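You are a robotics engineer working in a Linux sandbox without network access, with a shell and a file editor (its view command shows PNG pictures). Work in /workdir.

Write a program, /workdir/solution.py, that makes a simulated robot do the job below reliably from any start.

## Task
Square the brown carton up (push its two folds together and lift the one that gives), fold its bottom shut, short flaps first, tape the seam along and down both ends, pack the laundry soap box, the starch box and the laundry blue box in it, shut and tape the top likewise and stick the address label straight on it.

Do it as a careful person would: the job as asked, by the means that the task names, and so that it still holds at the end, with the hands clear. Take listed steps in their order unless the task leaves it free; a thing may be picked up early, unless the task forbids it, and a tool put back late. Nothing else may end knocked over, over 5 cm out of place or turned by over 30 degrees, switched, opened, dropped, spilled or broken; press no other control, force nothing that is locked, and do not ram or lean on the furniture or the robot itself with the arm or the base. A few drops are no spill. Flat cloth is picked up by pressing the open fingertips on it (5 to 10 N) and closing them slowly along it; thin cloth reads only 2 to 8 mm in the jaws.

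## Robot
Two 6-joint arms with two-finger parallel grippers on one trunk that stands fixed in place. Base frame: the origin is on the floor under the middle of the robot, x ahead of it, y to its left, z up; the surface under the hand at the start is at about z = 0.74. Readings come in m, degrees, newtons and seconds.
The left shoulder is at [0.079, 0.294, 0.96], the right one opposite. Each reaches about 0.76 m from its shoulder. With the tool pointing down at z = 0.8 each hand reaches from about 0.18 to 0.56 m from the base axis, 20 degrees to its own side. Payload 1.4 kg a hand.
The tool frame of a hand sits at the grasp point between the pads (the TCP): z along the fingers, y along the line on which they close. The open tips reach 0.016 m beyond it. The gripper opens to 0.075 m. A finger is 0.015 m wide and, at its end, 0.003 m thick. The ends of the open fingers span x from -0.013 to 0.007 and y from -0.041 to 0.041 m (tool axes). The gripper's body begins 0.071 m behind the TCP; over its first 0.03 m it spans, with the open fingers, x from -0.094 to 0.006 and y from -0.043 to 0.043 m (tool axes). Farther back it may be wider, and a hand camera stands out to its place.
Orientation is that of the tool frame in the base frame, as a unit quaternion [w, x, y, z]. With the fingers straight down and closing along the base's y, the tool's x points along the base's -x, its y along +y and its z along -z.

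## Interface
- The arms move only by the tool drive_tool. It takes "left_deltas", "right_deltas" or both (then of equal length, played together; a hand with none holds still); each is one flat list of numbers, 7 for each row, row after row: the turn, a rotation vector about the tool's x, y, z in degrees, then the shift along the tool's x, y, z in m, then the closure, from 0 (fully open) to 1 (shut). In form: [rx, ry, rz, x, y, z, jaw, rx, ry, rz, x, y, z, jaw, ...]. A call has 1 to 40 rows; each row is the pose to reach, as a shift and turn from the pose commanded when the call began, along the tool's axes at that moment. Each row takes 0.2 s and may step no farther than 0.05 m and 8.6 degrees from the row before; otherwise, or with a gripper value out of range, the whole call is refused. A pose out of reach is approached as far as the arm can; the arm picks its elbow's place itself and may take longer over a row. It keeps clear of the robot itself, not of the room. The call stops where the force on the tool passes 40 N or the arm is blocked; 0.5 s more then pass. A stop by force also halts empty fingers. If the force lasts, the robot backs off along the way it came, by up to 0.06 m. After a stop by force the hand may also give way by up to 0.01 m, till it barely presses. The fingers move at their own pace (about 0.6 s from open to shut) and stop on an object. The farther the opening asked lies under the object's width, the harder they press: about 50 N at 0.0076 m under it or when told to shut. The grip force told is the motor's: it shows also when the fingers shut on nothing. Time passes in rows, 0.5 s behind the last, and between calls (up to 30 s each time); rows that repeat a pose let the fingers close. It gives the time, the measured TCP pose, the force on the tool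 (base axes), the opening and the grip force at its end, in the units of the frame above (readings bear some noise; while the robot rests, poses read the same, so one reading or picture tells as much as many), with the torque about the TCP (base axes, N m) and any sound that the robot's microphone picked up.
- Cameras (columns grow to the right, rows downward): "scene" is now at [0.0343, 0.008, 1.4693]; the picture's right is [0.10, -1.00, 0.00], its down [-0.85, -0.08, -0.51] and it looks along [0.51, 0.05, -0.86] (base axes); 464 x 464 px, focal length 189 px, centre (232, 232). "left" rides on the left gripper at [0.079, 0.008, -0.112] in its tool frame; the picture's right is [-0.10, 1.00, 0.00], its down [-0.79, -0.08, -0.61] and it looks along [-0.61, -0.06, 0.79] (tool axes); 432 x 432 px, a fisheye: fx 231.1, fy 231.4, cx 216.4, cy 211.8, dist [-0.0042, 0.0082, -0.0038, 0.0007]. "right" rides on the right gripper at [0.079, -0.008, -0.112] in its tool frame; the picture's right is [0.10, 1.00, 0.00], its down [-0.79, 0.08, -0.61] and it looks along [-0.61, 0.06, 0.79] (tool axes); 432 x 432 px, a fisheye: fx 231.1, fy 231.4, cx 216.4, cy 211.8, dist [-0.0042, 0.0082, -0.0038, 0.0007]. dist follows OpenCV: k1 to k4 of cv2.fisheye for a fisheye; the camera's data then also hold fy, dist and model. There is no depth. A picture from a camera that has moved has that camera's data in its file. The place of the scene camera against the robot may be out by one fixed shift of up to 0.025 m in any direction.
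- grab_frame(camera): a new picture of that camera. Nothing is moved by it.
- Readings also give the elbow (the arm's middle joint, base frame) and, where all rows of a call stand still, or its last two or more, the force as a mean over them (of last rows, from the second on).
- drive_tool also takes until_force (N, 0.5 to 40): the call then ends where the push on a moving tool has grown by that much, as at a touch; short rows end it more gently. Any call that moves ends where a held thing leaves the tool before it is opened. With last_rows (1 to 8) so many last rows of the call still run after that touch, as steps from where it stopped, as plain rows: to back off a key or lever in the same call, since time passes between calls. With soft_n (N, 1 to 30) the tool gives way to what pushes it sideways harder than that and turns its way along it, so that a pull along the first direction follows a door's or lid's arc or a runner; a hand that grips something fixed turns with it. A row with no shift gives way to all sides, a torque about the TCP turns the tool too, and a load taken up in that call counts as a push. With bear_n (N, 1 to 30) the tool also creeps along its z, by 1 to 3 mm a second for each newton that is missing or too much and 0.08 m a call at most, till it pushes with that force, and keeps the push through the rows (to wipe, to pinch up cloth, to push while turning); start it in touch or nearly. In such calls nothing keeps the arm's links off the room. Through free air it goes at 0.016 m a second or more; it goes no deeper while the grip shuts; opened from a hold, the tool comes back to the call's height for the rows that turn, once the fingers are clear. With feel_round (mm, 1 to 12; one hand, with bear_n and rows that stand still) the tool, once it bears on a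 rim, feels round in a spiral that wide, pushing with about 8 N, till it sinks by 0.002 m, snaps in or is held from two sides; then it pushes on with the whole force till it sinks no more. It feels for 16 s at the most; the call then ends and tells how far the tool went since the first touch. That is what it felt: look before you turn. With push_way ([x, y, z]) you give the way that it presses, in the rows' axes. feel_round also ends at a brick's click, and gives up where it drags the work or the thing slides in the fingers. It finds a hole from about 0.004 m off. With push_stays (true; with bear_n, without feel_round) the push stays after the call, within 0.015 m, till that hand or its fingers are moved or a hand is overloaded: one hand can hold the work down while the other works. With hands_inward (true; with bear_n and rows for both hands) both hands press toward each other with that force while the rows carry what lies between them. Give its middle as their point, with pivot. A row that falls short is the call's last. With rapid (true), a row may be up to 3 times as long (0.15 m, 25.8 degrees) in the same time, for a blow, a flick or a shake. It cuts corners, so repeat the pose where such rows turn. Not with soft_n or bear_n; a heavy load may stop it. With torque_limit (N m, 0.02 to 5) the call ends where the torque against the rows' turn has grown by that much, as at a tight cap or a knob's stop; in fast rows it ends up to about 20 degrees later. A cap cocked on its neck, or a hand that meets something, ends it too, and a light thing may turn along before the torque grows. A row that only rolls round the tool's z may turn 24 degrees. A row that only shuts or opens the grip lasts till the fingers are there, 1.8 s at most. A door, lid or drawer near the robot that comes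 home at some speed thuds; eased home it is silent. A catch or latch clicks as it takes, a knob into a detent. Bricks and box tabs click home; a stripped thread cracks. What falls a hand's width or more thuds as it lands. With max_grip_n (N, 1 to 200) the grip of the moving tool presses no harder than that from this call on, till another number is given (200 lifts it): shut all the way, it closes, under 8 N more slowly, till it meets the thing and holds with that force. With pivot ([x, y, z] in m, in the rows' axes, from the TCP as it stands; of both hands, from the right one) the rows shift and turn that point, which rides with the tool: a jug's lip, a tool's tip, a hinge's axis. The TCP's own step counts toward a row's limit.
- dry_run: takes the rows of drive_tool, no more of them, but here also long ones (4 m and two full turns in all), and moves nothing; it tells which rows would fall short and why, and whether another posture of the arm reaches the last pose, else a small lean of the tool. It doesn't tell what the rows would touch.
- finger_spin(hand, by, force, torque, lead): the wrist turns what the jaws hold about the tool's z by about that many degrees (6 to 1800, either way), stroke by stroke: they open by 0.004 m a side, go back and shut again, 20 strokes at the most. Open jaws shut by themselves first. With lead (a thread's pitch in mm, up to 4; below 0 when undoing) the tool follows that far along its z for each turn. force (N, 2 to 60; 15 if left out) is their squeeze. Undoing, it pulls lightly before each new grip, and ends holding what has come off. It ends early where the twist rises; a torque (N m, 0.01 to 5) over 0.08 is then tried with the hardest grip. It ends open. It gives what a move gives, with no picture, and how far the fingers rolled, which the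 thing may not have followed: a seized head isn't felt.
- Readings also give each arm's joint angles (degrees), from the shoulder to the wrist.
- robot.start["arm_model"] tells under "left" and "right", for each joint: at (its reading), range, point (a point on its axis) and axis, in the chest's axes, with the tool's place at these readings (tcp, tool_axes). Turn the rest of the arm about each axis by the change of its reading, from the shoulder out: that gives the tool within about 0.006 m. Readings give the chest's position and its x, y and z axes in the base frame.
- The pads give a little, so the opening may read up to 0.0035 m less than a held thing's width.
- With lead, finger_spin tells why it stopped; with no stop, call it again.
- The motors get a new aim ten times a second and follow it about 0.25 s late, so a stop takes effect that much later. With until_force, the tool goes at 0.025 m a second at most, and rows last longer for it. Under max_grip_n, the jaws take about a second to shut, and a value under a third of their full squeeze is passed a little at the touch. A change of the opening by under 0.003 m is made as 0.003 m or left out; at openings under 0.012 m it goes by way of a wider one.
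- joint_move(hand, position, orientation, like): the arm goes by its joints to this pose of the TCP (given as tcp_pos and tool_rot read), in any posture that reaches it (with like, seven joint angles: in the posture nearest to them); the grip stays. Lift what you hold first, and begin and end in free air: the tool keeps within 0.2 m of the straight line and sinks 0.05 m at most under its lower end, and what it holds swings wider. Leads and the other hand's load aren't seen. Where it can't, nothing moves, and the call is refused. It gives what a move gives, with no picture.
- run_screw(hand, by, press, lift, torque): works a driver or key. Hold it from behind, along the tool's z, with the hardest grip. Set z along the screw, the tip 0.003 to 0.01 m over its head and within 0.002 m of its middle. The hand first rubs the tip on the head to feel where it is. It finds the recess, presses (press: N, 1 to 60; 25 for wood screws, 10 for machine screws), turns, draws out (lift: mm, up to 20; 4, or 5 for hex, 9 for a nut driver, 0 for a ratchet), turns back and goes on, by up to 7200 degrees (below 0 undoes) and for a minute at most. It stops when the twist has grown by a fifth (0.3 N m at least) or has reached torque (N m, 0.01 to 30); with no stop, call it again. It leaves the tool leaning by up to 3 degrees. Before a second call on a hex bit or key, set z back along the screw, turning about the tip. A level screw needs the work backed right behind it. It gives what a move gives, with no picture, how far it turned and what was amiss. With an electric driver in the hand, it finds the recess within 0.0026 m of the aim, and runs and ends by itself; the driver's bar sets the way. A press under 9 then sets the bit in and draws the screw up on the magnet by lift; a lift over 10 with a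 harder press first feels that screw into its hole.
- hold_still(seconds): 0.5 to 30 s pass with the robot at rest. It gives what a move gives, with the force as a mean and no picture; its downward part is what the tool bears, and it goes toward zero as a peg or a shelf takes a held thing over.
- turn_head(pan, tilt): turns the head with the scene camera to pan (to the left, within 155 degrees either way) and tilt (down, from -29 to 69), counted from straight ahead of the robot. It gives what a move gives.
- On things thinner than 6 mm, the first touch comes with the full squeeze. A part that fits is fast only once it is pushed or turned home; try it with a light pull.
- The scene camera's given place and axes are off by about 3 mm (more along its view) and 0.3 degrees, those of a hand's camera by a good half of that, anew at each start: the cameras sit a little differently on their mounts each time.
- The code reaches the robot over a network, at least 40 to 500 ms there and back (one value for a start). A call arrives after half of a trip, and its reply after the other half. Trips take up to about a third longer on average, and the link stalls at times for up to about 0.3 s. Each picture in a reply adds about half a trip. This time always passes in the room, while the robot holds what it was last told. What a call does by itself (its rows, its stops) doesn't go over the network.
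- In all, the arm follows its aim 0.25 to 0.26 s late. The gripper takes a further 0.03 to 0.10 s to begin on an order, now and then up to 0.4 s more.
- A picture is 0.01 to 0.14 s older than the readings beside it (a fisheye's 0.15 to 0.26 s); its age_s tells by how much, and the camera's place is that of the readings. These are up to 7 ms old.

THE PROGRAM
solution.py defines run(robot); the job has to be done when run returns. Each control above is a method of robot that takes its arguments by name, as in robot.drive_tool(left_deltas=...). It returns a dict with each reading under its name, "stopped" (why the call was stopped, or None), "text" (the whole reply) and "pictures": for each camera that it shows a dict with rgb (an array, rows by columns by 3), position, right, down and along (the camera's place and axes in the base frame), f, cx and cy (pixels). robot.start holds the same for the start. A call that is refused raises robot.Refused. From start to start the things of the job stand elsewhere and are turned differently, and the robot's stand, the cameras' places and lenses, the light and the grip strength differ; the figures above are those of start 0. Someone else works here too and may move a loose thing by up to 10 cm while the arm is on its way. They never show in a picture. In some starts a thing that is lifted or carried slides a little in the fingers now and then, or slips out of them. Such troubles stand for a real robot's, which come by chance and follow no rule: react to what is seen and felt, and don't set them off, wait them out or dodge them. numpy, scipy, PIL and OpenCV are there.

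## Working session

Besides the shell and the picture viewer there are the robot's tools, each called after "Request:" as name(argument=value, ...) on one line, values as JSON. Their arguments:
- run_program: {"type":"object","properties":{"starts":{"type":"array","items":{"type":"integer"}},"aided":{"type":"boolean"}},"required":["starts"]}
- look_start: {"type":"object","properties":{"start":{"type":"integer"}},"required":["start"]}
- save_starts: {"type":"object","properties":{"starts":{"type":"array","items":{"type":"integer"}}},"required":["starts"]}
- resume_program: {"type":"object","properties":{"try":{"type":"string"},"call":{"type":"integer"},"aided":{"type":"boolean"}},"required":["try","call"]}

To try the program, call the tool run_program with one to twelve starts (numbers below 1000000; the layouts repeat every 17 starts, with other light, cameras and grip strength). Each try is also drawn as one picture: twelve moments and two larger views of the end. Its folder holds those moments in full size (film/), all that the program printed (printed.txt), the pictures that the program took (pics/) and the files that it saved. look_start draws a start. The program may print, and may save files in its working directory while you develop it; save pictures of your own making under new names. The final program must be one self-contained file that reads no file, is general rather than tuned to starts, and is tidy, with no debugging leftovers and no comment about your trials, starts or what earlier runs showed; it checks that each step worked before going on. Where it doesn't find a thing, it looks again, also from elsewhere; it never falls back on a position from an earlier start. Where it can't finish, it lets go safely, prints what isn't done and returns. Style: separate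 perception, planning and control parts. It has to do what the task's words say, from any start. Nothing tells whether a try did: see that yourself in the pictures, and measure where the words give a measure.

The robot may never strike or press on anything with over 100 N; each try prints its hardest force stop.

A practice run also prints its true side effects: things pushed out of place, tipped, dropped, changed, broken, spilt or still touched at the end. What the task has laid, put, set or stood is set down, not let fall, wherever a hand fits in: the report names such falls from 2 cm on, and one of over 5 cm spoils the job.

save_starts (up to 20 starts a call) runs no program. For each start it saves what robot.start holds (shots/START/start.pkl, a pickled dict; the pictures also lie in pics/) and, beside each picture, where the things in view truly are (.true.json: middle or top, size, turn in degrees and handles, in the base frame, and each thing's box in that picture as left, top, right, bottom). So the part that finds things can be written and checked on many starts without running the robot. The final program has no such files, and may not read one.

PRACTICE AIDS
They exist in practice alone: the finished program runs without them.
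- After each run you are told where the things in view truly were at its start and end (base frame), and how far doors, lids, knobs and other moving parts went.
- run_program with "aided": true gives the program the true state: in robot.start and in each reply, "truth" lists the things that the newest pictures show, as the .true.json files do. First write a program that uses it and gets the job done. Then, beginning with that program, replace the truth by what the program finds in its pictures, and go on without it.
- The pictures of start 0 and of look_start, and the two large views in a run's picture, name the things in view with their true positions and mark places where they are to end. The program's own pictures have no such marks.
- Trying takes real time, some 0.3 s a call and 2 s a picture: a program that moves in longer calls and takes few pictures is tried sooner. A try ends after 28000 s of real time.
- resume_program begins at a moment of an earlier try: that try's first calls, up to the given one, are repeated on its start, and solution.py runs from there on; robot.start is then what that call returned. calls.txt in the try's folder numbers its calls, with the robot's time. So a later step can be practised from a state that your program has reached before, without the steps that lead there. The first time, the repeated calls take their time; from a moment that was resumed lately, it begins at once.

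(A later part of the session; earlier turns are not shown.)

```bash
cd /workdir; cat lib/52_moves.py
```

```text
# ============================================================================
# Planning: the moves of the job. A plan gives poses from what is known when it is called.
# ============================================================================


def tip_on(point, R):
    """The pose with axes R whose shut fingertips stand on the level of `point`."""
    return tool_at(point + (0.007 * abs(R[2, 0]) + 0.003 * abs(R[2, 1])) * Z, R, TIP)


TIP_CORNERS = TIP + np.array(list(product((-0.007, 0.007), (-0.003, 0.003), (0.0,))))
FLAT = 2   # the angle of the flat carton


def plan_squaring(scene, last):
    """A corner of a fingertip on each fold of the flat carton; as it opens, the carton is moved to where there is room.

    Returns each hand's choice, whose plan gives the pose and the fold's place for an angle, and the carton's shift.
    """
    carton = scene.carton

    def finger(arm, along, shift, fore, lean, turn, high_lean):
        def axes(outward, turn):
            return rot(Y, turn) @ rot(Z, -arm.side * outward) @ rot(X, -fore) @ frame(-Y, -Z)

        def foremost(R):
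            corners = TIP_CORNERS @ R.T
            index = np.argmin(arm.side * corners[:, 0])
            return TIP_CORNERS[index], corners[index, 1] - corners[:, 1].min()

        def at(angle, out=0.0, up=0.0):
            moved, R = carton.pose * Pose(shift * ramp(angle, 30, 85)), axes(np.interp(angle, (12, 75), (lean, high_lean)), turn)
            corner, height = foremost(R)
            fold = vec(LENGTH / 2, height - CARD, along) if arm.side > 0 else vec(-LENGTH / 2 - WIDTH * cos(angle), WIDTH * sin(angle), along)
            point = moved(fold + vec(arm.side * out, up - WIDTH / 2, 0))
            return tool_at(point, moved.R @ R, corner), point

        if max(foremost(axes(lean, turn + error))[1] for error in (-7, 7)) > 0.0055:
            return None, ()
        keys = ((FLAT, 0.012), (FLAT, 0.012, 0.04), (45,), (90,), (90, 0.03, 0.03) if arm.side > 0 else (last,))
        return at, (at(*key)[0] for key in keys)

    def place_cost(shift):
        shape, pose = Carton(), carton.pose * Pose(shift)
        shape.values[SQUARE] = last
        crowded = lack(others.gap(cover(shape.blocks(pose))), 0.025)
        return 25 * crowded + 15 * norm(shift) + 12 * lack(pose(-0.12 * Z)[0] - 0.22, 0.1) + 25 * (not on_table(scene, pose.p[None], 0.04))

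    others, table = Room.of(scene, None, (carton, scene.table)), Room([scene.table])
    shifts = [vec(-slide, 0, ahead) for slide in np.arange(0, 0.14, 0.03) for ahead in np.arange(-0.03, 0.13, 0.03)]
    shifts = sorted(((place_cost(shift), shift) for shift in shifts), key=lambda item: item[0])
    best = (2 * NO_CHOICE.cost, NO_CHOICE, NO_CHOICE)
    for (cost_a, shift), (cost_b, along) in product(shifts[:10], around(0, 0.03, 1, 1.5)):
        cost, choices = cost_a + cost_b, []
        for arm in scene.arms:
            if cost < best[0]:
                choices.append(choose(arm, partial(finger, arm, along, shift), others, table, best=NO_CHOICE._replace(cost=best[0] - cost),
                                      fore=ranked(0.7, 15, 0, 30, 45) + [(2, -15)], turn=ranked(0.0, 0, 15, -15) + [(1.5, 30), (1.5, -30)],
                                      lean=ranked(1.0, 38, 30, 46) + [(5.0, 22)],
                                      high_lean=ranked(1.0, 35, 45, 55, 65) if arm.side > 0 else ranked(1.0, 35, 25, 45)))
                cost += choices[-1].cost
        if cost < best[0] and all(choice.plan for choice in choices):
            best = (cost, *choices, shift)
    return need(best[1], "reach the left fold"), need(best[2], "reach the right fold"), best[3]


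def standing(place, yaw, end):
    """The carton's pose on the table with that end up; with its bottom up it stands on the top flaps."""
    return Pose((*place[:2], TABLE_Z + HEIGHT / 2 + (FLAP if end == BOTTOM else CARD / 2)), frame(end * Z, heading(yaw)))


def resting(carton, place, R, lift=0.0):
    """The carton's pose with axes R whose lowest corner is `lift` over the table."""
    lowest = min(block.corners()[:, 2].min() for block in carton.blocks(Pose(R=R)))
    return Pose((*place[:2], TABLE_Z + lift - lowest), R)


def swept_cost(scene, poses):
    room = Room.of(scene, None, (scene.carton, scene.table))
    return 25 * lack(room.gap(np.vstack([cover(scene.carton.blocks(pose)) for pose in poses])), 0.02)


def pinch(skew, camera, along, height):
    """The tool in a flap's frame as it pinches the flap: from the free edge at `skew` 0, from an end at 90."""
    return tool_at(vec(along, 0, height), rot(Y, skew) @ frame(-Z, camera * X), vec(0, 0, 0.012))


def upper_wall(carton):
    return max(range(4), key=lambda wall: (carton.pose * carton.wall(wall)[0]).p[2])


Turn = namedtuple("Turn", "entry poses goal")


def plan_turn(scene, end, goal):
    """One hand pinches the upper flap of the lying carton and stands the carton up at `goal`, or half a turn from it."""
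    carton, wall = scene.carton, upper_wall(scene.carton)
    start, axis = carton.pose, cross(end * carton.pose.z, Z)
    times, others = np.linspace(0, 1, 11), Room(carton.blocks_but(end, wall))

    def build(way, camera, skew, bend, ease):
        grip = pinch(skew, camera, 0, 0.03)
        poses = [pose * carton.flap(end, wall, angle) * grip for pose, angle in zip(way[1:], np.interp(times, (0, ease), (bend, 0)))]

        def entry(depth):
            """The open hand with its tips so far in from the flap's edge, and the pinch."""
            held = carton.pose * carton.flap(end, wall, bend) * grip
            flap = carton.pose * carton.flap(end, wall, carton.angle(end, wall))
            return tool_at(flap(vec(0, 0, FLAP - depth)), held.R, TIP), held

        if others.gap(carried(entry(0.04)[0], OPEN_HAND)) < 0.004:
            return None, ()
        return Turn(entry, poses + [way[-1] * carton.flap(end, wall, 0) * grip], way[-1]), [entry(-0.02)[0], *poses[::2], poses[-1]]

    best = NO_CHOICE
    for flip, wait, lift in product((0, 180), (0.0, 0.3, 0.6), (0.015, 0.05)):
        yaw = wrap(yaw_of(goal.x) + flip - yaw_of(rot(axis, 90) @ start.x))
        if abs(yaw) < 130:
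            turns = [rot(Z, yaw * ramp(t, wait, 1)) @ rot(axis, 90 * ramp(t, 0, 0.8)) @ start.R for t in times]
            way = [start] + [resting(carton, start.p + t * (goal.p - start.p), R, lift * ramp(t, 0, 0.2)) for t, R in zip(times, turns)]
            way.append(goal.turned(rot(Z, flip)))
            cost = swept_cost(scene, way[2:]) + 30 * lift
            for arm in scene.arms:
                best = choose(arm, build, Room.of(scene, arm, (carton, *scene.arms)), best=best, way=[(cost, way)], camera=ranked(0, 1, -1),
                              skew=around(0, 12, 4, 1.0), bend=ranked(1.0, -25, -35, -15, -45, -5), ease=ranked(0.2, 0.5, 0.9))
    return need(best, "stand the carton up")


def crease_moment(wall, angle):
    return (0.55 if wall in SHORT_WALLS else 0.8) * math.radians(0.384 * angle + 4.7)


FINGER_BACK = unit((-0.045, 0, -0.05))
STROKE = (0, 10, 20, 30, 41, 52, 62, 72, 80, 90, 100, 112, 124, 134)   # far past shut, since the crease springs back


def plan_stroke(scene, end, wall):
    """The sloping back of the shut fingers rides a short flap down. The plan gives the pose and the load for an angle."""
    carton = scene.carton

    def build(side, along, roll):
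        def at(angle):
            hinge, flap = carton.pose * carton.hinge(end, wall), carton.pose * carton.flap(end, wall, angle)
            tilt = np.interp(angle, (0, 50, 70, 80, 100, 122), (27, 37, 40, 38, 28, 20))
            lap = 0.024 * (angle <= 42 + tilt)
            point = flap(vec(along, -CARD / 2, FLAP - 0.024 + lap))
            force = 1.0 + crease_moment(wall, max(angle, 12)) / max(hinge.inv()(point)[1], 0.017)
            R = rot(hinge.y, side) @ pointing(yaw_of(hinge.y), -tilt, roll)
            return tool_at(point, R, TIP - 0.008 * X + lap * FINGER_BACK), (-force * Z, point)

        return at, (at(angle)[0] for angle in (70, 0, 50, STROKE[-1]))

    best = NO_CHOICE
    for arm in scene.arms[::-1]:
        best = choose(arm, build, Room.of(scene, arm, (carton, *scene.arms)), Room(carton.blocks_but(end, *SHORT_WALLS)), best=best,
                      side=around(0, 8, 3, 0.7), along=around(0, 0.01, 2, 0.8), roll=around(0, 15, 2, 0.7))
    return need(best, "fold a short flap")


def plan_holding(scene, end, wall):
    """The right hand's open fingers hold both short flaps down next to the long flap `wall`. The plan takes the height."""
    carton = scene.carton

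    def build(lean, inset, turn):
        def at(height):
            hinge = carton.pose * carton.hinge(end, wall)
            return tool_at(hinge(vec(0, inset, height)), pointing(yaw_of(hinge.y) + turn, lean), TIP - 0.003 * X)

        return at, (at(0), at(0.09))

    room, near = Room.of(scene, scene.right, (carton, scene.left)), Room(carton.blocks_but(end, *SHORT_WALLS))
    return need(choose(scene.right, build, room, near, OPEN_HAND, lean=around(15, 8, 2, 1.0), inset=ranked(1.0, 0.04, 0.047, 0.033),
                       turn=around(0, 12, 1, 2.0)), "hold the short flaps")


def plan_push(scene, arm, end, wall, balls):
    """The shut fingertips push a long flap down from outside. The plan gives pose, point and the way of the push for an angle."""
    carton = scene.carton

    def build(along, fore, lean):
        def at(angle, off=0.0):
            seam, flap = seam_of(carton, end), carton.pose * carton.flap(end, wall, angle)
            point = flap(vec(0, -CARD / 2 - 0.002 - off, np.interp(angle, (50, 90), (0.06, 0.052)))) + along * seam.x
            inward = (carton.pose * carton.hinge(end, wall)).y
            R = rot(cross(inward, Z), lean) @ pointing(yaw_of(seam.x), fore) if arm.side > 0 else pointing(yaw_of(inward), lean, fore - 45)
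            return tool_at(point, R, TIP - 0.002 * Z - 0.005 * (R[:, 0] @ flap.y) * -X), point, flap.y

        return at, (at(90)[0], at(45)[0], at(carton.angle(end, wall), 0.015)[0])

    room = Room.of(scene, arm, (carton, *scene.arms), balls)
    return need(choose(arm, build, room, Room(carton.blocks_but(end, wall, *SHORT_WALLS)), along=around(-0.02 * arm.side - 0.02, 0.02, 1, 0.5),
                       fore=around(45, 10, 2, 0.5), lean=around(35, 8, 2, 0.7)), "fold a long flap")


def long_walls(carton):
    """The long wall on the left arm's side, then the other."""
    return sorted(LONG_WALLS, key=lambda wall: -(carton.pose * carton.wall(wall)[0]).p @ seam_of(carton, TOP).y)


def plan_long_flaps(scene, end):
    """The holding of the short flaps, the left hand's push on the first long flap and the right hand's on the second."""
    first, second = long_walls(scene.carton)
    holding = plan_holding(scene, end, second)
    push = plan_push(scene, scene.left, end, first, body_at(scene.right, [holding.plan(0)], OPEN_HAND))
    return holding, push, plan_push(scene, scene.right, end, second, body_at(scene.left, [push.plan(90)[0]]))


def seam_of(carton, end):
    """A frame on the middle of the shut flaps, with x to the end that is far from the left arm and z up."""
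    pose = carton.pose
    return Pose(pose(end * (HEIGHT + CARD) / 2 * Z), frame(Z, pose.x * np.sign(pose.x @ heading(-50))))


def plan_pincer(scene, end):
    """The left hand's fingers press both long flaps down at the near end. The plan gives pose, point and opening for an angle."""
    def build(tilt, along):
        def at(angle, up=0.0):
            seam = seam_of(scene.carton, end)
            point = seam(vec(along, 0, 0.058 * cos(angle) + CARD / 2 * (sin(angle) - 1) + up))
            opening = min(2 * (FLAP - 0.058 * sin(angle)) + CARD * cos(angle), FULL_OPENING)
            return tool_at(point, pointing(yaw_of(seam.x), tilt), TIP + 0.002 * X), point, opening

        return at, (at(90)[0], at(43, 0.03)[0])

    room = Room.of(scene, scene.left, (scene.carton, scene.gun, scene.right), gun_sweep(scene, end, GUN_KEYS[:4]))
    return need(choose(scene.left, build, room, hand=hand_balls(0.03), tilt=around(45, 7, 3, 0.5), along=ranked(1.0, -0.055, -0.065, -0.045)),
                "hold the seam")


def plan_touch(scene, arm, points, balls):
    """A pose in which the shut fingertips stand on one of the ranked points of the carton, with the arm clear of `balls`."""
    def build(point, azimuth, tilt):
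        pose = tip_on(point, pointing(azimuth, tilt))
        return pose, (pose, pose.shifted(0.04 * Z))

    room = Room.of(scene, arm, (scene.carton, scene.gun, *scene.arms), balls)
    return need(choose(arm, build, room, point=points, azimuth=around(yaw_of(points[0][1] - arm.mount), 12, 5, 0.2),
                       tilt=ranked(0.7, 10, 25, 40, 50, 58, 65)), "press on the carton")


def gun_at(seam, x, z, lean):
    """The gun's pose with its roller at x, z of the seam's frame, leaning toward the near end."""
    return seam * tool_at(vec(x, 0, z), rot(Y, -lean) @ frame(-Y, -Z), ROLLER)


GUN_KEYS = ((0.135, -0.03, 14), (0.116, -0.045, 11), (0.1, 0.018, 13), (0.025, 0.012, 20), (-0.035, 0.012, 28),
            (-0.096, 0.012, 42), (-0.12, 0.005, 57), (-0.116, -0.055, 53), (-0.123, -0.06, 38))


def handle_grip(turn, tilt):
    """The tool in the gun's frame, tilted toward the nose; at `turn` 180 the camera rides on the nose's side."""
    return Pose((-0.055, HANDLE.pose.p[1], -0.002), pointing(0, tilt, turn))


TAPING_GRIP = handle_grip(180, 15)


def gun_sweep(scene, end, keys):
    """Balls over the right arm and the gun at these places along the seam."""
    seam, load = seam_of(scene.carton, end), np.vstack([hand_balls(0.02), carried(TAPING_GRIP.inv(), scene.gun.balls())])
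    return body_at(scene.right, [gun_at(seam, *key) * TAPING_GRIP for key in keys], load)


def plan_anchor(scene, end):
    """The left hand holds the carton down beside the tape while the gun goes down the near end."""
    seam = seam_of(scene.carton, end)
    points = [(cost, seam(vec(x, 0.054, 0))) for cost, x in ranked(1.0, -0.03, 0.0, -0.06, 0.03)]
    return plan_touch(scene, scene.left, points, gun_sweep(scene, end, GUN_KEYS[3:]))


SQUEEZE_OPENING = 0.055
SQUEEZING_HAND = hand_balls(SQUEEZE_OPENING)


def plan_squeeze(scene):
    """Both hands hold the carton by two opposite walls and lay it over, with the open flaps to the robot.

    Returns the carton's way and each hand's choice, whose plan gives the hand's pose at a pose of the carton.
    """
    carton, start = scene.carton, scene.carton.pose
    best = (2 * NO_CHOICE.cost, None, [NO_CHOICE])
    walls = Room(carton.blocks())
    for (axis, span), (cost_a, yaw), (cost_b, slide) in product(((start.x, LENGTH), (start.y, WIDTH)), around(0, 20, 2, 0.7), ranked(1.0, 0.03, 0, 0.06)):
        left = axis * np.sign(axis[1])
        ahead = cross(left, Z)
        way = [resting(carton, start.p + t * slide * X, rot(Z, yaw * ramp(t, 0, 0.5)) @ rot(left, 90 * t) @ start.R, 0.015) for t in np.linspace(0, 1, 7)]
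        way = [start, *way, way[-1].shifted(-0.015 * Z)]
        cost, choices = cost_a + cost_b + swept_cost(scene, way), []
        for arm in scene.arms:
            def build(inward, dip, camera, outward=arm.side * left, ahead=ahead, span=span, way=way):
                R = frame(cos(inward) * (cos(dip) * ahead - sin(dip) * Z) - sin(inward) * outward, camera * outward)

                def at(pose, out=0.0):
                    return pose * Pose(R=start.R.T) * tool_at(outward * (span / 2 + CARD + out + 0.007 * cos(inward)), R, TIP)

                if walls.gap(carried(at(start), SQUEEZING_HAND[TIPS:])) < 0.004:
                    return None, ()
                return at, [at(start, 0.025), *(at(pose) for pose in way[1::2]), at(way[-1], 0.03)]

            if cost < best[0]:
                choices.append(choose(arm, build, Room.of(scene, arm, (carton, *scene.arms)), hand=SQUEEZING_HAND,
                                      inward=ranked(0.7, 65, 75, 55, 45, 85, 35), dip=around(15, 15, 3, 0.5), camera=ranked(0, 1, -1)))
                cost += choices[-1].cost + NO_CHOICE.cost * (choices[-1].plan is None)
        if cost < best[0]:
            best = (cost, way, choices)
    return best[1], [need(choice, "lay the carton over") for choice in best[2]]


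BOX_DEPTH = 0.014
SLOTS = (vec(-0.04, 0.0), vec(0.047, 0.029), vec(0.047, -0.03))


def box_grip(box, turn, tilt):
    """The tool in a box's frame; with a tilt below 0 the camera is raised."""
    return tool_at((box.height - BOX_DEPTH) * Z, pointing(turn, tilt), TIP)


def box_width(box, turn):
    return box.parts()[0].size[1 if turn % 180 == 0 else 0]


Carry = namedtuple("Carry", "grip width above goal")


def plan_packing(scene, box, pose, arms):
    """Takes a box from `pose`, if that is given, to its place in the carton. `above` and `goal` give the box's poses."""
    carton, slot = scene.carton, SLOTS[scene.boxes.index(box)]
    width = box_width(box, 0)

    def build(turn, tilt, lean, splay, swing):
        grip, side = box_grip(box, turn, tilt), np.sign(slot[1])
        R = rot(X, side * lean) @ rot(Z, turn + 180 * (slot[0] > 0) + side * splay)
        level = 1.5 * CARD + 0.006 - HEIGHT / 2 + box.height * cos(lean) + width / 2 * sin(lean)
        above = Pose((slot[0], slot[1] / 2, HEIGHT / 2 + FLAP + box.height + 0.02), rot(X, swing) @ R)
        plan = Carry(grip, width, lambda: carton.pose * above, lambda: carton.pose * Pose((*slot, level), R))
        keys = [plan.above().toward(plan.goal(), t) for t in (0, 0.6, 1)] + ([pose, pose.shifted(0.06 * Z)] if pose else [])
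        return plan, [key * grip for key in keys]

    best = NO_CHOICE
    for arm in arms:
        room, near = Room.of(scene, arm, (box, carton, scene.table, *scene.arms)), Room(carton.blocks() + [scene.table])
        best = choose(arm, build, room, near, hand_balls(width + 0.006), best, turn=ranked(0, 0, 180), tilt=around(-19, 4, 1, 0.3),
                      lean=ranked(0.5, 8, 14) if slot[1] else [(0, 0)], splay=ranked(1.0, 5, 9) if slot[1] else [(0, 0)], swing=around(0, 12, 1, 1.0))
    return best


def plan_handing_on(scene, box):
    """Takes a box to a free place from which it can be packed."""
    size, room = box.parts()[0].size, Room.of(scene, None, (box, scene.table))
    spots = [Pose((x, y, box.pose.p[2]), rot(Z, yaw)) for x in np.arange(0.24, 0.52, 0.03) for y in np.arange(-0.15, 0.2, 0.03)
             for yaw in range(0, 180, 30)]
    spots = [(10 * norm(spot.p[:2] - (0.36, 0.02)) + 20 * lack(room.gap(cover(box.hull(spot))), 0.05), spot) for spot in spots
             if on_table(scene, box.hull(spot)[0].corners(), 0.02)]
    best = NO_CHOICE
    for cost, spot in sorted(spots, key=lambda item: item[0])[:60]:
        if cost < best.cost:
            cost += plan_packing(scene, box, spot, scene.arms).cost

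        def build(flip, turn, tilt, spot=spot):
            grip, goal = box_grip(box, turn, tilt), spot.turned(rot(Z, flip))
            plan = Carry(grip, box_width(box, turn), lambda: goal.shifted(0.06 * Z), lambda: goal)
            return plan, (box.pose * grip, box.pose.shifted(0.06 * Z) * grip, goal * grip, plan.above() * grip)

        for arm in scene.arms:
            best = choose(arm, build, Room.of(scene, arm, (box, scene.table, *scene.arms)), Room([scene.table]), OPEN_HAND, best,
                          flip=[(cost, 0), (cost, 180)], turn=ranked(0, 0, 180) + [(3, 90), (3, 270)] * (size[0] < 0.065),
                          tilt=ranked(0.5, 10, 20, 0, 30, -10, 40, 50))
    return need(best, f"take the {box.name}")


def on_table(scene, points, margin):
    return bool(np.all(np.abs(scene.table.pose.inv()(points)[:, :2]) < scene.table.size[:2] / 2 - margin))


def label_place(carton):
    """Where the label is to lie: square on the top, with the end that the hand holds toward the robot."""
    return seam_of(carton, TOP) * Pose((0, 0.025, 0.001), rot(Z, -90))


def plan_label(scene):
    """The left hand's pose in the label's frame: one with which it takes the label's free end and lays it on the carton."""
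    source, place = scene.feeder.pose * LABEL.pose, label_place(scene.carton)

    def build(yaw, tilt, camera):
        R = frame(cos(tilt) * heading(90 + yaw) - sin(tilt) * Z, camera * heading(yaw))
        grip = tool_at(vec(np.clip(yaw / 30, -1, 1) * 0.022, 0.009 - LABEL.size[1] / 2, 0), R, vec(0, 0, 0.012))
        keys = [source * grip, (source * grip).backed(0.04), place * grip, (place * grip).backed(0.04), (place * grip).shifted(0.07 * Z)]
        return grip, keys

    room = Room.of(scene, scene.left, (scene.feeder, scene.carton, scene.right))
    return need(choose(scene.left, build, room, hand=hand_balls(0.026), yaw=around(0, 15, 3, 1.5), tilt=ranked(2.0, 14, 19, 24, 29),
                       camera=ranked(0, 1, -1)), "take the label")
```

```bash
cd /workdir; cat lib/30_things.py lib/45_scene.py lib/54_places.py
```

```text
# ============================================================================
# Shapes of the things
# ============================================================================

TABLE_Z = 0.74
BROWN, ORANGE, RED, GREEN, BLUE, WHITE, DARK, TABLETOP = range(8)
CORNERS = np.array(list(product((-1.0, 1.0), repeat=3)))


class Block:
    """An oblong with its middle and axes at `pose`."""

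    def __init__(self, pose, size, colour=DARK):
        self.pose, self.size, self.colour = pose, np.asarray(size, float), colour

    def corners(self):
        return self.pose(CORNERS * self.size / 2)

    def moved(self, pose):
        return Block(pose * self.pose, self.size, self.colour)


def cover(blocks):
    """Small balls all over the blocks."""
    grids = [block.pose(np.array(list(product(*(np.linspace(-side / 2, side / 2, 2 + int(side / 0.06)) if side > 0.005 else (0.0,)
                                                 for side in block.size))))) for block in blocks]
    return np.pad(np.vstack(grids), ((0, 0), (0, 1)), constant_values=0.002)


def disc(middle, radius, height, colour, count):
    side = 2 * radius * tan(90 / count)
    return [Block(Pose(middle, rot(Z, 180 * i / count)), (2 * radius, side, height), colour) for i in range(count)]


class Solids:
    """Many blocks, for quick distances and rays."""

    def __init__(self, blocks):
        self.blocks = blocks
        self.p = np.array([block.pose.p for block in blocks])
        self.R = np.array([block.pose.R for block in blocks])
        self.half = np.array([block.size / 2 for block in blocks])

    def gap(self, balls):
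        """Least distance between the blocks and the balls."""
        q = np.abs((balls[:, :3] - self.p[:, None]) @ self.R) - self.half[:, None]
        distance = np.sqrt((np.maximum(q, 0) ** 2).sum(axis=2)) + np.minimum(q.max(axis=2), 0)
        return float((distance - balls[:, 3]).min())

    def cast(self, origin, rays):
        """For each ray, the first block that it meets (or -1), how far off, and the normal of that face."""
        first, depth, normal = np.full(len(rays), -1), np.full(len(rays), 9.0), np.zeros((len(rays), 3))
        for index, (p, R, half) in enumerate(zip(self.p, self.R, self.half)):
            near = np.flatnonzero((rays @ (p - origin)) ** 2 > (p - origin) @ (p - origin) - half @ half)
            start, slope = (origin - p) @ R, 1 / (rays[near] @ R + 1e-12)
            enter, leave = -start * slope - half * np.abs(slope), -start * slope + half * np.abs(slope)
            distance = enter.max(axis=1)
            hit = (distance > 0) & (distance < leave.min(axis=1)) & (distance < depth[near] - 1e-5)
            first[near[hit]], depth[near[hit]], normal[near[hit]] = index, distance[hit], R.T[enter[hit].argmax(axis=1)]
        return first, depth, normal


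class Thing:
    """A thing on the table or in a hand. `values` is its shift and turn from where it was last put."""

    def __init__(self, name, parts, height, symmetry=180, hull=None, weight=0.0):
        self.name, self.own_parts, self.own_hull = name, parts, hull
        self.height, self.symmetry, self.weight = height, symmetry, weight
        self.values = np.zeros(6)
        self.found = False
        self.put(Pose((0, 0, TABLE_Z + height)))

    def set(self, values):
        self.values = values

    def put(self, pose, holder=None):
        self.holder = holder
        self.anchor = Pose(pose.p)
        self.attitude = (holder.pose if holder else self.anchor).inv() * pose
        self.set(np.r_[np.zeros(6), self.values[6:]])

    @property
    def local(self):
        return nudge(self.values) * self.attitude

    @property
    def pose(self):
        return (self.holder.pose if self.holder else self.anchor) * self.local

    def parts(self):
        return self.own_parts

    def blocks(self, pose=None):
        """The blocks whose edges show in pictures."""
        pose = pose or self.pose
        return [part.moved(pose) for part in self.parts()]

    def hull(self, pose=None):
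        """The blocks that hold all of it."""
        pose = pose or self.pose
        return [part.moved(pose) for part in self.own_hull or self.parts()]

    def balls(self):
        return cover(self.hull(Pose()))


def packet(name, size, colour):
    band = Block(Pose(size[2] / 2 * Z), (0.97 * size[0], 0.36 * size[1], 0.0002), WHITE)
    body = Block(Pose(), size, colour)
    return Thing(name, [body, band], size[2] / 2, hull=[body], weight=1.0)


HANDLE = Block(Pose((-0.0865, -0.018, 0)), (0.131, 0.02, 0.03), BLUE)
ROLL = vec(0.0385, 0.009, 0.0)
ROLLER = vec(0.141, -0.050, 0.0)
LABEL = Block(Pose((0, -0.026, 0.0378)), (0.076, 0.114, 0.0005), WHITE)


def tape_gun():
    nose = Block(Pose(ROLLER), (0.02, 0.02, 0.052))
    parts = [HANDLE, nose, *disc(ROLL, 0.0532, 0.05, ORANGE, 8), *disc(ROLL, 0.0364, 0.051, BLUE, 6)]
    hull = [HANDLE, Block(Pose((0.07, -0.035, 0)), (0.166, 0.054, 0.058)), *disc(ROLL, 0.054, 0.058, ORANGE, 4)]
    return Thing("tape gun", parts, 0.029, 360, hull, 5.3)


def label_feeder():
    return Thing("label feeder", [Block(Pose((0, 0.004, -0.001)), (0.118, 0.107, 0.073)), LABEL], 0.0375, 360)


def leaflet():
    return Thing("leaflet", [Block(Pose(R=rot(X, -30)), (0.422, 0.001, 0.302), WHITE)], 0.135, 360)


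LENGTH, WIDTH, HEIGHT = 0.200, 0.140, 0.096   # between the creases
CARD, FLAP = 0.004, 0.072
BOTTOM, TOP = -1, 1
LEFT, BACK, RIGHT, FRONT = range(4)
SHORT_WALLS, LONG_WALLS = (LEFT, RIGHT), (BACK, FRONT)
FLAPS = list(product((BOTTOM, TOP), range(4)))
SQUARE = 6   # index of the angle by which the carton is opened; the flaps' angles follow it


class Carton(Thing):
    """Its x goes to the left wall, y to the back wall and z to the top. Squared, and with a flap shut, the angle is 90."""

    def __init__(self):
        super().__init__("carton", None, WIDTH / 2 + CARD)
        self.values = np.r_[np.zeros(6), 2.0, np.zeros(len(FLAPS))]
        self.put(Pose(self.anchor.p, frame(X, Y)))

    @property
    def square(self):
        return self.values[SQUARE]

    @staticmethod
    def slot(end, wall):
        return SQUARE + 1 + FLAPS.index((end, wall))

    def angle(self, end, wall):
        return self.values[self.slot(end, wall)]

    def wall(self, wall):
        """A wall's middle in the carton's frame, with x along it, y to the inside and z to the top; and its length."""
        long_side, short_side = LENGTH * X, WIDTH * heading(180 - self.square)
        along = (short_side, -long_side, -short_side, long_side)[wall]
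        middle = ((long_side, short_side, -long_side, -short_side)[wall] + short_side - WIDTH * Y) / 2
        R = frame(Z, along)
        return Pose(middle - CARD / 2 * R[:, 1], R), norm(along)

    def hinge(self, end, wall):
        """A flap's hinge in the carton's frame, with x along it, y to the inside and z the way that the open flap stands."""
        rise = HEIGHT / 2 - (CARD if wall in SHORT_WALLS else 0)
        return self.wall(wall)[0] * Pose(end * rise * Z, np.diag([end, 1.0, end]))

    def flap(self, end, wall, angle):
        """The hinge's frame turned along with the flap."""
        return self.hinge(end, wall) * Pose(R=rot(X, -angle))

    def parts(self):
        """The four walls, then the flaps in the order of FLAPS."""
        walls = [self.wall(wall) for wall in range(4)]
        parts = [Block(pose, (length, CARD, HEIGHT - 2 * CARD * (wall in SHORT_WALLS)), BROWN) for wall, (pose, length) in enumerate(walls)]
        for end, wall in FLAPS:
            middle = self.flap(end, wall, self.angle(end, wall)) * Pose(FLAP / 2 * Z)
            parts.append(Block(middle, (walls[wall][1] - 0.006, CARD, FLAP), BROWN))
        return parts

    def blocks_but(self, end, *walls):
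        """All blocks but those of some flaps."""
        left_out = [4 + FLAPS.index((end, wall)) for wall in walls]
        return [block for index, block in enumerate(self.blocks()) if index not in left_out]


RESTING = vec(1, 1, 0, 0, 0, 600)   # how a thing on the table can stray, for each metre of doubt
GRIPPED = vec(0.003, 0.004, 0.002, 1.5, 4, 3)   # how a thing can sit in a hand, in the tool's axes


class Scene:
    """All that is known of the room, kept up to date from pictures."""

    def __init__(self, start):
        self.arms = self.left, self.right = Arm("left"), Arm("right")
        self.mount = Mount()
        self.carton, self.gun, self.feeder, self.leaflet = Carton(), tape_gun(), label_feeder(), leaflet()
        self.boxes = [packet("laundry soap box", (0.085, 0.048, 0.030), GREEN), packet("starch box", (0.075, 0.046, 0.036), RED),
                      packet("laundry blue box", (0.060, 0.042, 0.034), BLUE)]
        self.marks = {self.leaflet: WHITE, self.gun: ORANGE, self.carton: BROWN, self.feeder: WHITE,
                      **{box: box.parts()[0].colour for box in self.boxes}}
        self.table = None
        self.doubted = set()
        self.belief = Belief([self.mount, *self.arms, *self.marks])
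        for unknown in (self.mount, *self.arms):
            self.belief.renew(unknown, unknown.SPREAD)
        self.read(start)
        self.lens = {arm: arm.reading.inv() * View(start["pictures"][arm.name]).given for arm in self.arms}
        self.seen_from = {arm: arm.reading for arm in self.arms}

    def read(self, reply):
        for arm in self.arms:
            turn = Rotation.from_quat(np.roll(reply[arm.name + "_tool_rot"], -1)).as_matrix()
            arm.reading, arm.opening = Pose(reply[arm.name + "_tcp_pos"], turn), reply[arm.name + "_opening"]

    def things(self):
        return [thing for thing in self.marks if thing.found]

    def held_by(self, arm):
        return [thing for thing in self.marks if thing.holder is arm]

    def put(self, thing, pose, doubt):
        thing.put(pose)
        thing.found = True
        self.doubted.discard(thing)
        self.belief.renew(thing, RESTING * doubt + vec(0, 0, 0.0005, 0.1, 0.1, 0))

    def hold(self, thing, arm):
        thing.put(thing.pose, arm)
        self.belief.renew(thing, GRIPPED)

    def expect(self, slot, angle, doubt):
        """Tells what an angle of the carton should now be."""
        self.carton.values[slot] = angle
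        self.belief.renew(self.carton, [doubt], slot)

    def bodies(self):
        return np.vstack([arm.body() for arm in self.arms])

    def absorb(self, view, arm=None):
        """Learns from a view of the scene camera or of an arm's camera, but not from things that are not where they should be.

        Returns for each thing how much of its border is in view and the share of it that was found.
        """
        if arm:
            arm.reading = view.given * self.lens[arm].inv()
        for moved in (other for other in self.arms if other is arm or self.held_by(other)):
            shift, turn = moved.reading.gap(self.seen_from[moved])
            self.seen_from[moved] = moved.reading
            self.belief.loosen(moved, moved.DRIFT * min(1.5, 0.4 + shift / 0.15 + turn / 40))

        def learn(things):
            return self.belief.update(view, arm or self.mount, lambda: arm.pose * self.lens[arm] if arm else self.mount.true(view.given), things, self.bodies)

        before, seen = self.belief.snapshot(), learn(self.things())
        strays = {thing for thing, (count, share) in seen.items() if count >= 20 and share < 0.3}
        self.doubted = strays | {thing for thing in self.doubted if seen.get(thing, (0,))[0] < 20}
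        if strays:
            self.belief.restore(before)
            if len(strays) < len(seen):
                seen.update(learn([thing for thing in seen if thing not in strays]))
        return seen

    def imagine(self, pose, angles):
        """The same scene with a squared carton at `pose` whose flaps {(end, wall): angle} are folded."""
        scene, carton = copy.copy(self), Carton()
        carton.put(pose)
        carton.found, carton.values[SQUARE] = True, 90
        for flap, angle in angles.items():
            carton.values[carton.slot(*flap)] = angle
        scene.carton, scene.marks = carton, {carton if thing is self.carton else thing: colour for thing, colour in self.marks.items()}
        return scene

    def discover(self, view, wanted):
        """Searches a view of the scene camera for the table and the wanted things; returns those that it doesn't show."""
        view.pose = self.mount.true(view.given)
        self.table = self.table or find_table(view)
        if self.table is None:
            return wanted
        pixels = np.moveaxis(np.mgrid[:view.rgb.shape[0]:4, :view.rgb.shape[1]:4][::-1], 0, -1) + 1.5
        behind = view.hidden(view.on_level(pixels, TABLE_Z).reshape(-1, 3), self.bodies()).reshape(pixels.shape[:2])
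        behind = np.kron(behind, np.ones((4, 4), bool))[:view.rgb.shape[0], :view.rgb.shape[1]]
        for thing in wanted:
            thing.found = False
        for thing in (thing for thing in self.marks if thing in wanted):
            taken = paint(view, [block for other in self.things() for block in other.blocks() if thing is not self.carton]) >= 0
            pose = search(view, thing, self.marks[thing], self.table, behind | ndimage.binary_dilation(taken, iterations=2))
            if pose:
                self.put(thing, pose, 0.012)
        seen = self.absorb(view)
        for thing in wanted:
            thing.found = thing.found and seen[thing][1] > 0.3
        return [thing for thing in wanted if not thing.found]


# ============================================================================
# Planning: where to work
# ============================================================================

WORK_PLACE, WORK_HEADING = vec(0.41, -0.15), -52


def plan_gun_move(scene, goal):
    """The grip, with the camera on the handle's side, by which the gun goes to one of the ranked poses `goal`."""
    def build(goal, tilt):
        grip = handle_grip(0, tilt)
        return (grip, goal), [(pose * grip).backed(back) for pose in (goal, scene.gun.pose) for back in (0, 0.07)]

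    room = Room.of(scene, scene.right, (scene.gun, scene.table, scene.left))
    return need(choose(scene.right, build, room, hand=OPEN_HAND, goal=goal, tilt=ranked(0.5, 15, 25, 5, 35)), "move the tape gun")


def gun_rests(scene):
    """Ranked poses, clear of the work, from which the gun can be taken with the taping grip."""
    room, rests = Room.of(scene, None, (scene.gun, scene.table)), []
    for x, y, yaw in product(np.arange(0.26, 0.58, 0.04), np.arange(-0.74, -0.44, 0.04), range(-180, 180, 15)):
        rest = Pose((x, y, TABLE_Z + scene.gun.height), rot(Z, yaw))
        margin = scene.right.margin(rest * TAPING_GRIP, (rest * TAPING_GRIP).backed(0.07))
        if margin > 5 and on_table(scene, scene.gun.hull(rest)[1].corners(), 0.04):
            balls = cover(scene.gun.hull(rest))
            apart = np.linalg.norm(balls[:, :2] - WORK_PLACE, axis=1).min()
            cost = 14 * lack(margin, 15) + 20 * lack(room.gap(balls), 0.09) + 20 * lack(apart - 0.25, 0.1)
            rests.append((cost + 5 * norm(rest.p - scene.gun.pose.p) + rest.gap(scene.gun.pose)[1] / 100, rest))
    return rests


def work_costs(scene, pose, end):
    """The costs of all that is done to that end of the carton at `pose`, one after the other."""
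    done = {(BOTTOM, wall): 90 for wall in range(4) if end == TOP}
    opened = scene.imagine(pose, done)
    half_shut = scene.imagine(pose, {**done, **{(end, wall): 85 for wall in SHORT_WALLS}})
    shut = scene.imagine(pose, {**done, **{(end, wall): 90 for wall in range(4)}})
    yield 14 * lack(scene.right.margin(*(gun_at(seam_of(shut.carton, end), *key) * TAPING_GRIP for key in GUN_KEYS)), 15)
    yield plan_pincer(shut, end).cost
    yield plan_anchor(shut, end).cost
    yield sum(choice.cost for choice in plan_long_flaps(half_shut, end))
    for wall in SHORT_WALLS:
        yield plan_stroke(opened, end, wall).cost
    if end == BOTTOM:
        yield sum(choice.cost for choice in plan_squeeze(shut)[1])
        return
    yield plan_label(shut).cost
    for box in scene.boxes:
        yield plan_packing(opened, box, None, [scene.right]).cost


def plan_work_place(scene, end, plan_getting_there):
    """The choice that `plan_getting_there` gives for the pose at which the work on that end goes best."""
    room, places = Room.of(scene, None, (scene.carton, scene.table)), []
    for dx, dy, turn in product((0, 0.03, -0.03, 0.06, -0.06, 0.09), (0, 0.04, -0.04, 0.08, -0.08, -0.12), (0, 8, -8, 16, -16)):
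        pose = standing(WORK_PLACE + (dx, dy), WORK_HEADING + turn, end)
        if on_table(scene, Block(pose, (LENGTH, WIDTH, 0.1)).corners(), 0.015):
            apron = cover([Block(Pose((*pose.p[:2], TABLE_Z + 0.03), pose.R), (LENGTH, WIDTH, 0))])
            places.append((25 * lack(room.gap(apron), 0.07) + 20 * math.hypot(dx, dy) + abs(turn) / 10, pose))
    best = Choice(2 * NO_CHOICE.cost, None, None, None)
    for count, (cost, pose) in enumerate(sorted(places, key=lambda place: place[0])):
        if best.cost < 24 + count:
            break
        try:
            for part in work_costs(scene, pose, end):
                cost += part
                if cost > best.cost:
                    break
            else:
                choice = plan_getting_there(scene, end, pose)
                best = min(best, choice._replace(cost=cost + choice.cost), key=lambda choice: choice.cost)
        except Failed:
            continue
    return need(best, "bring the carton to a place of work")
```

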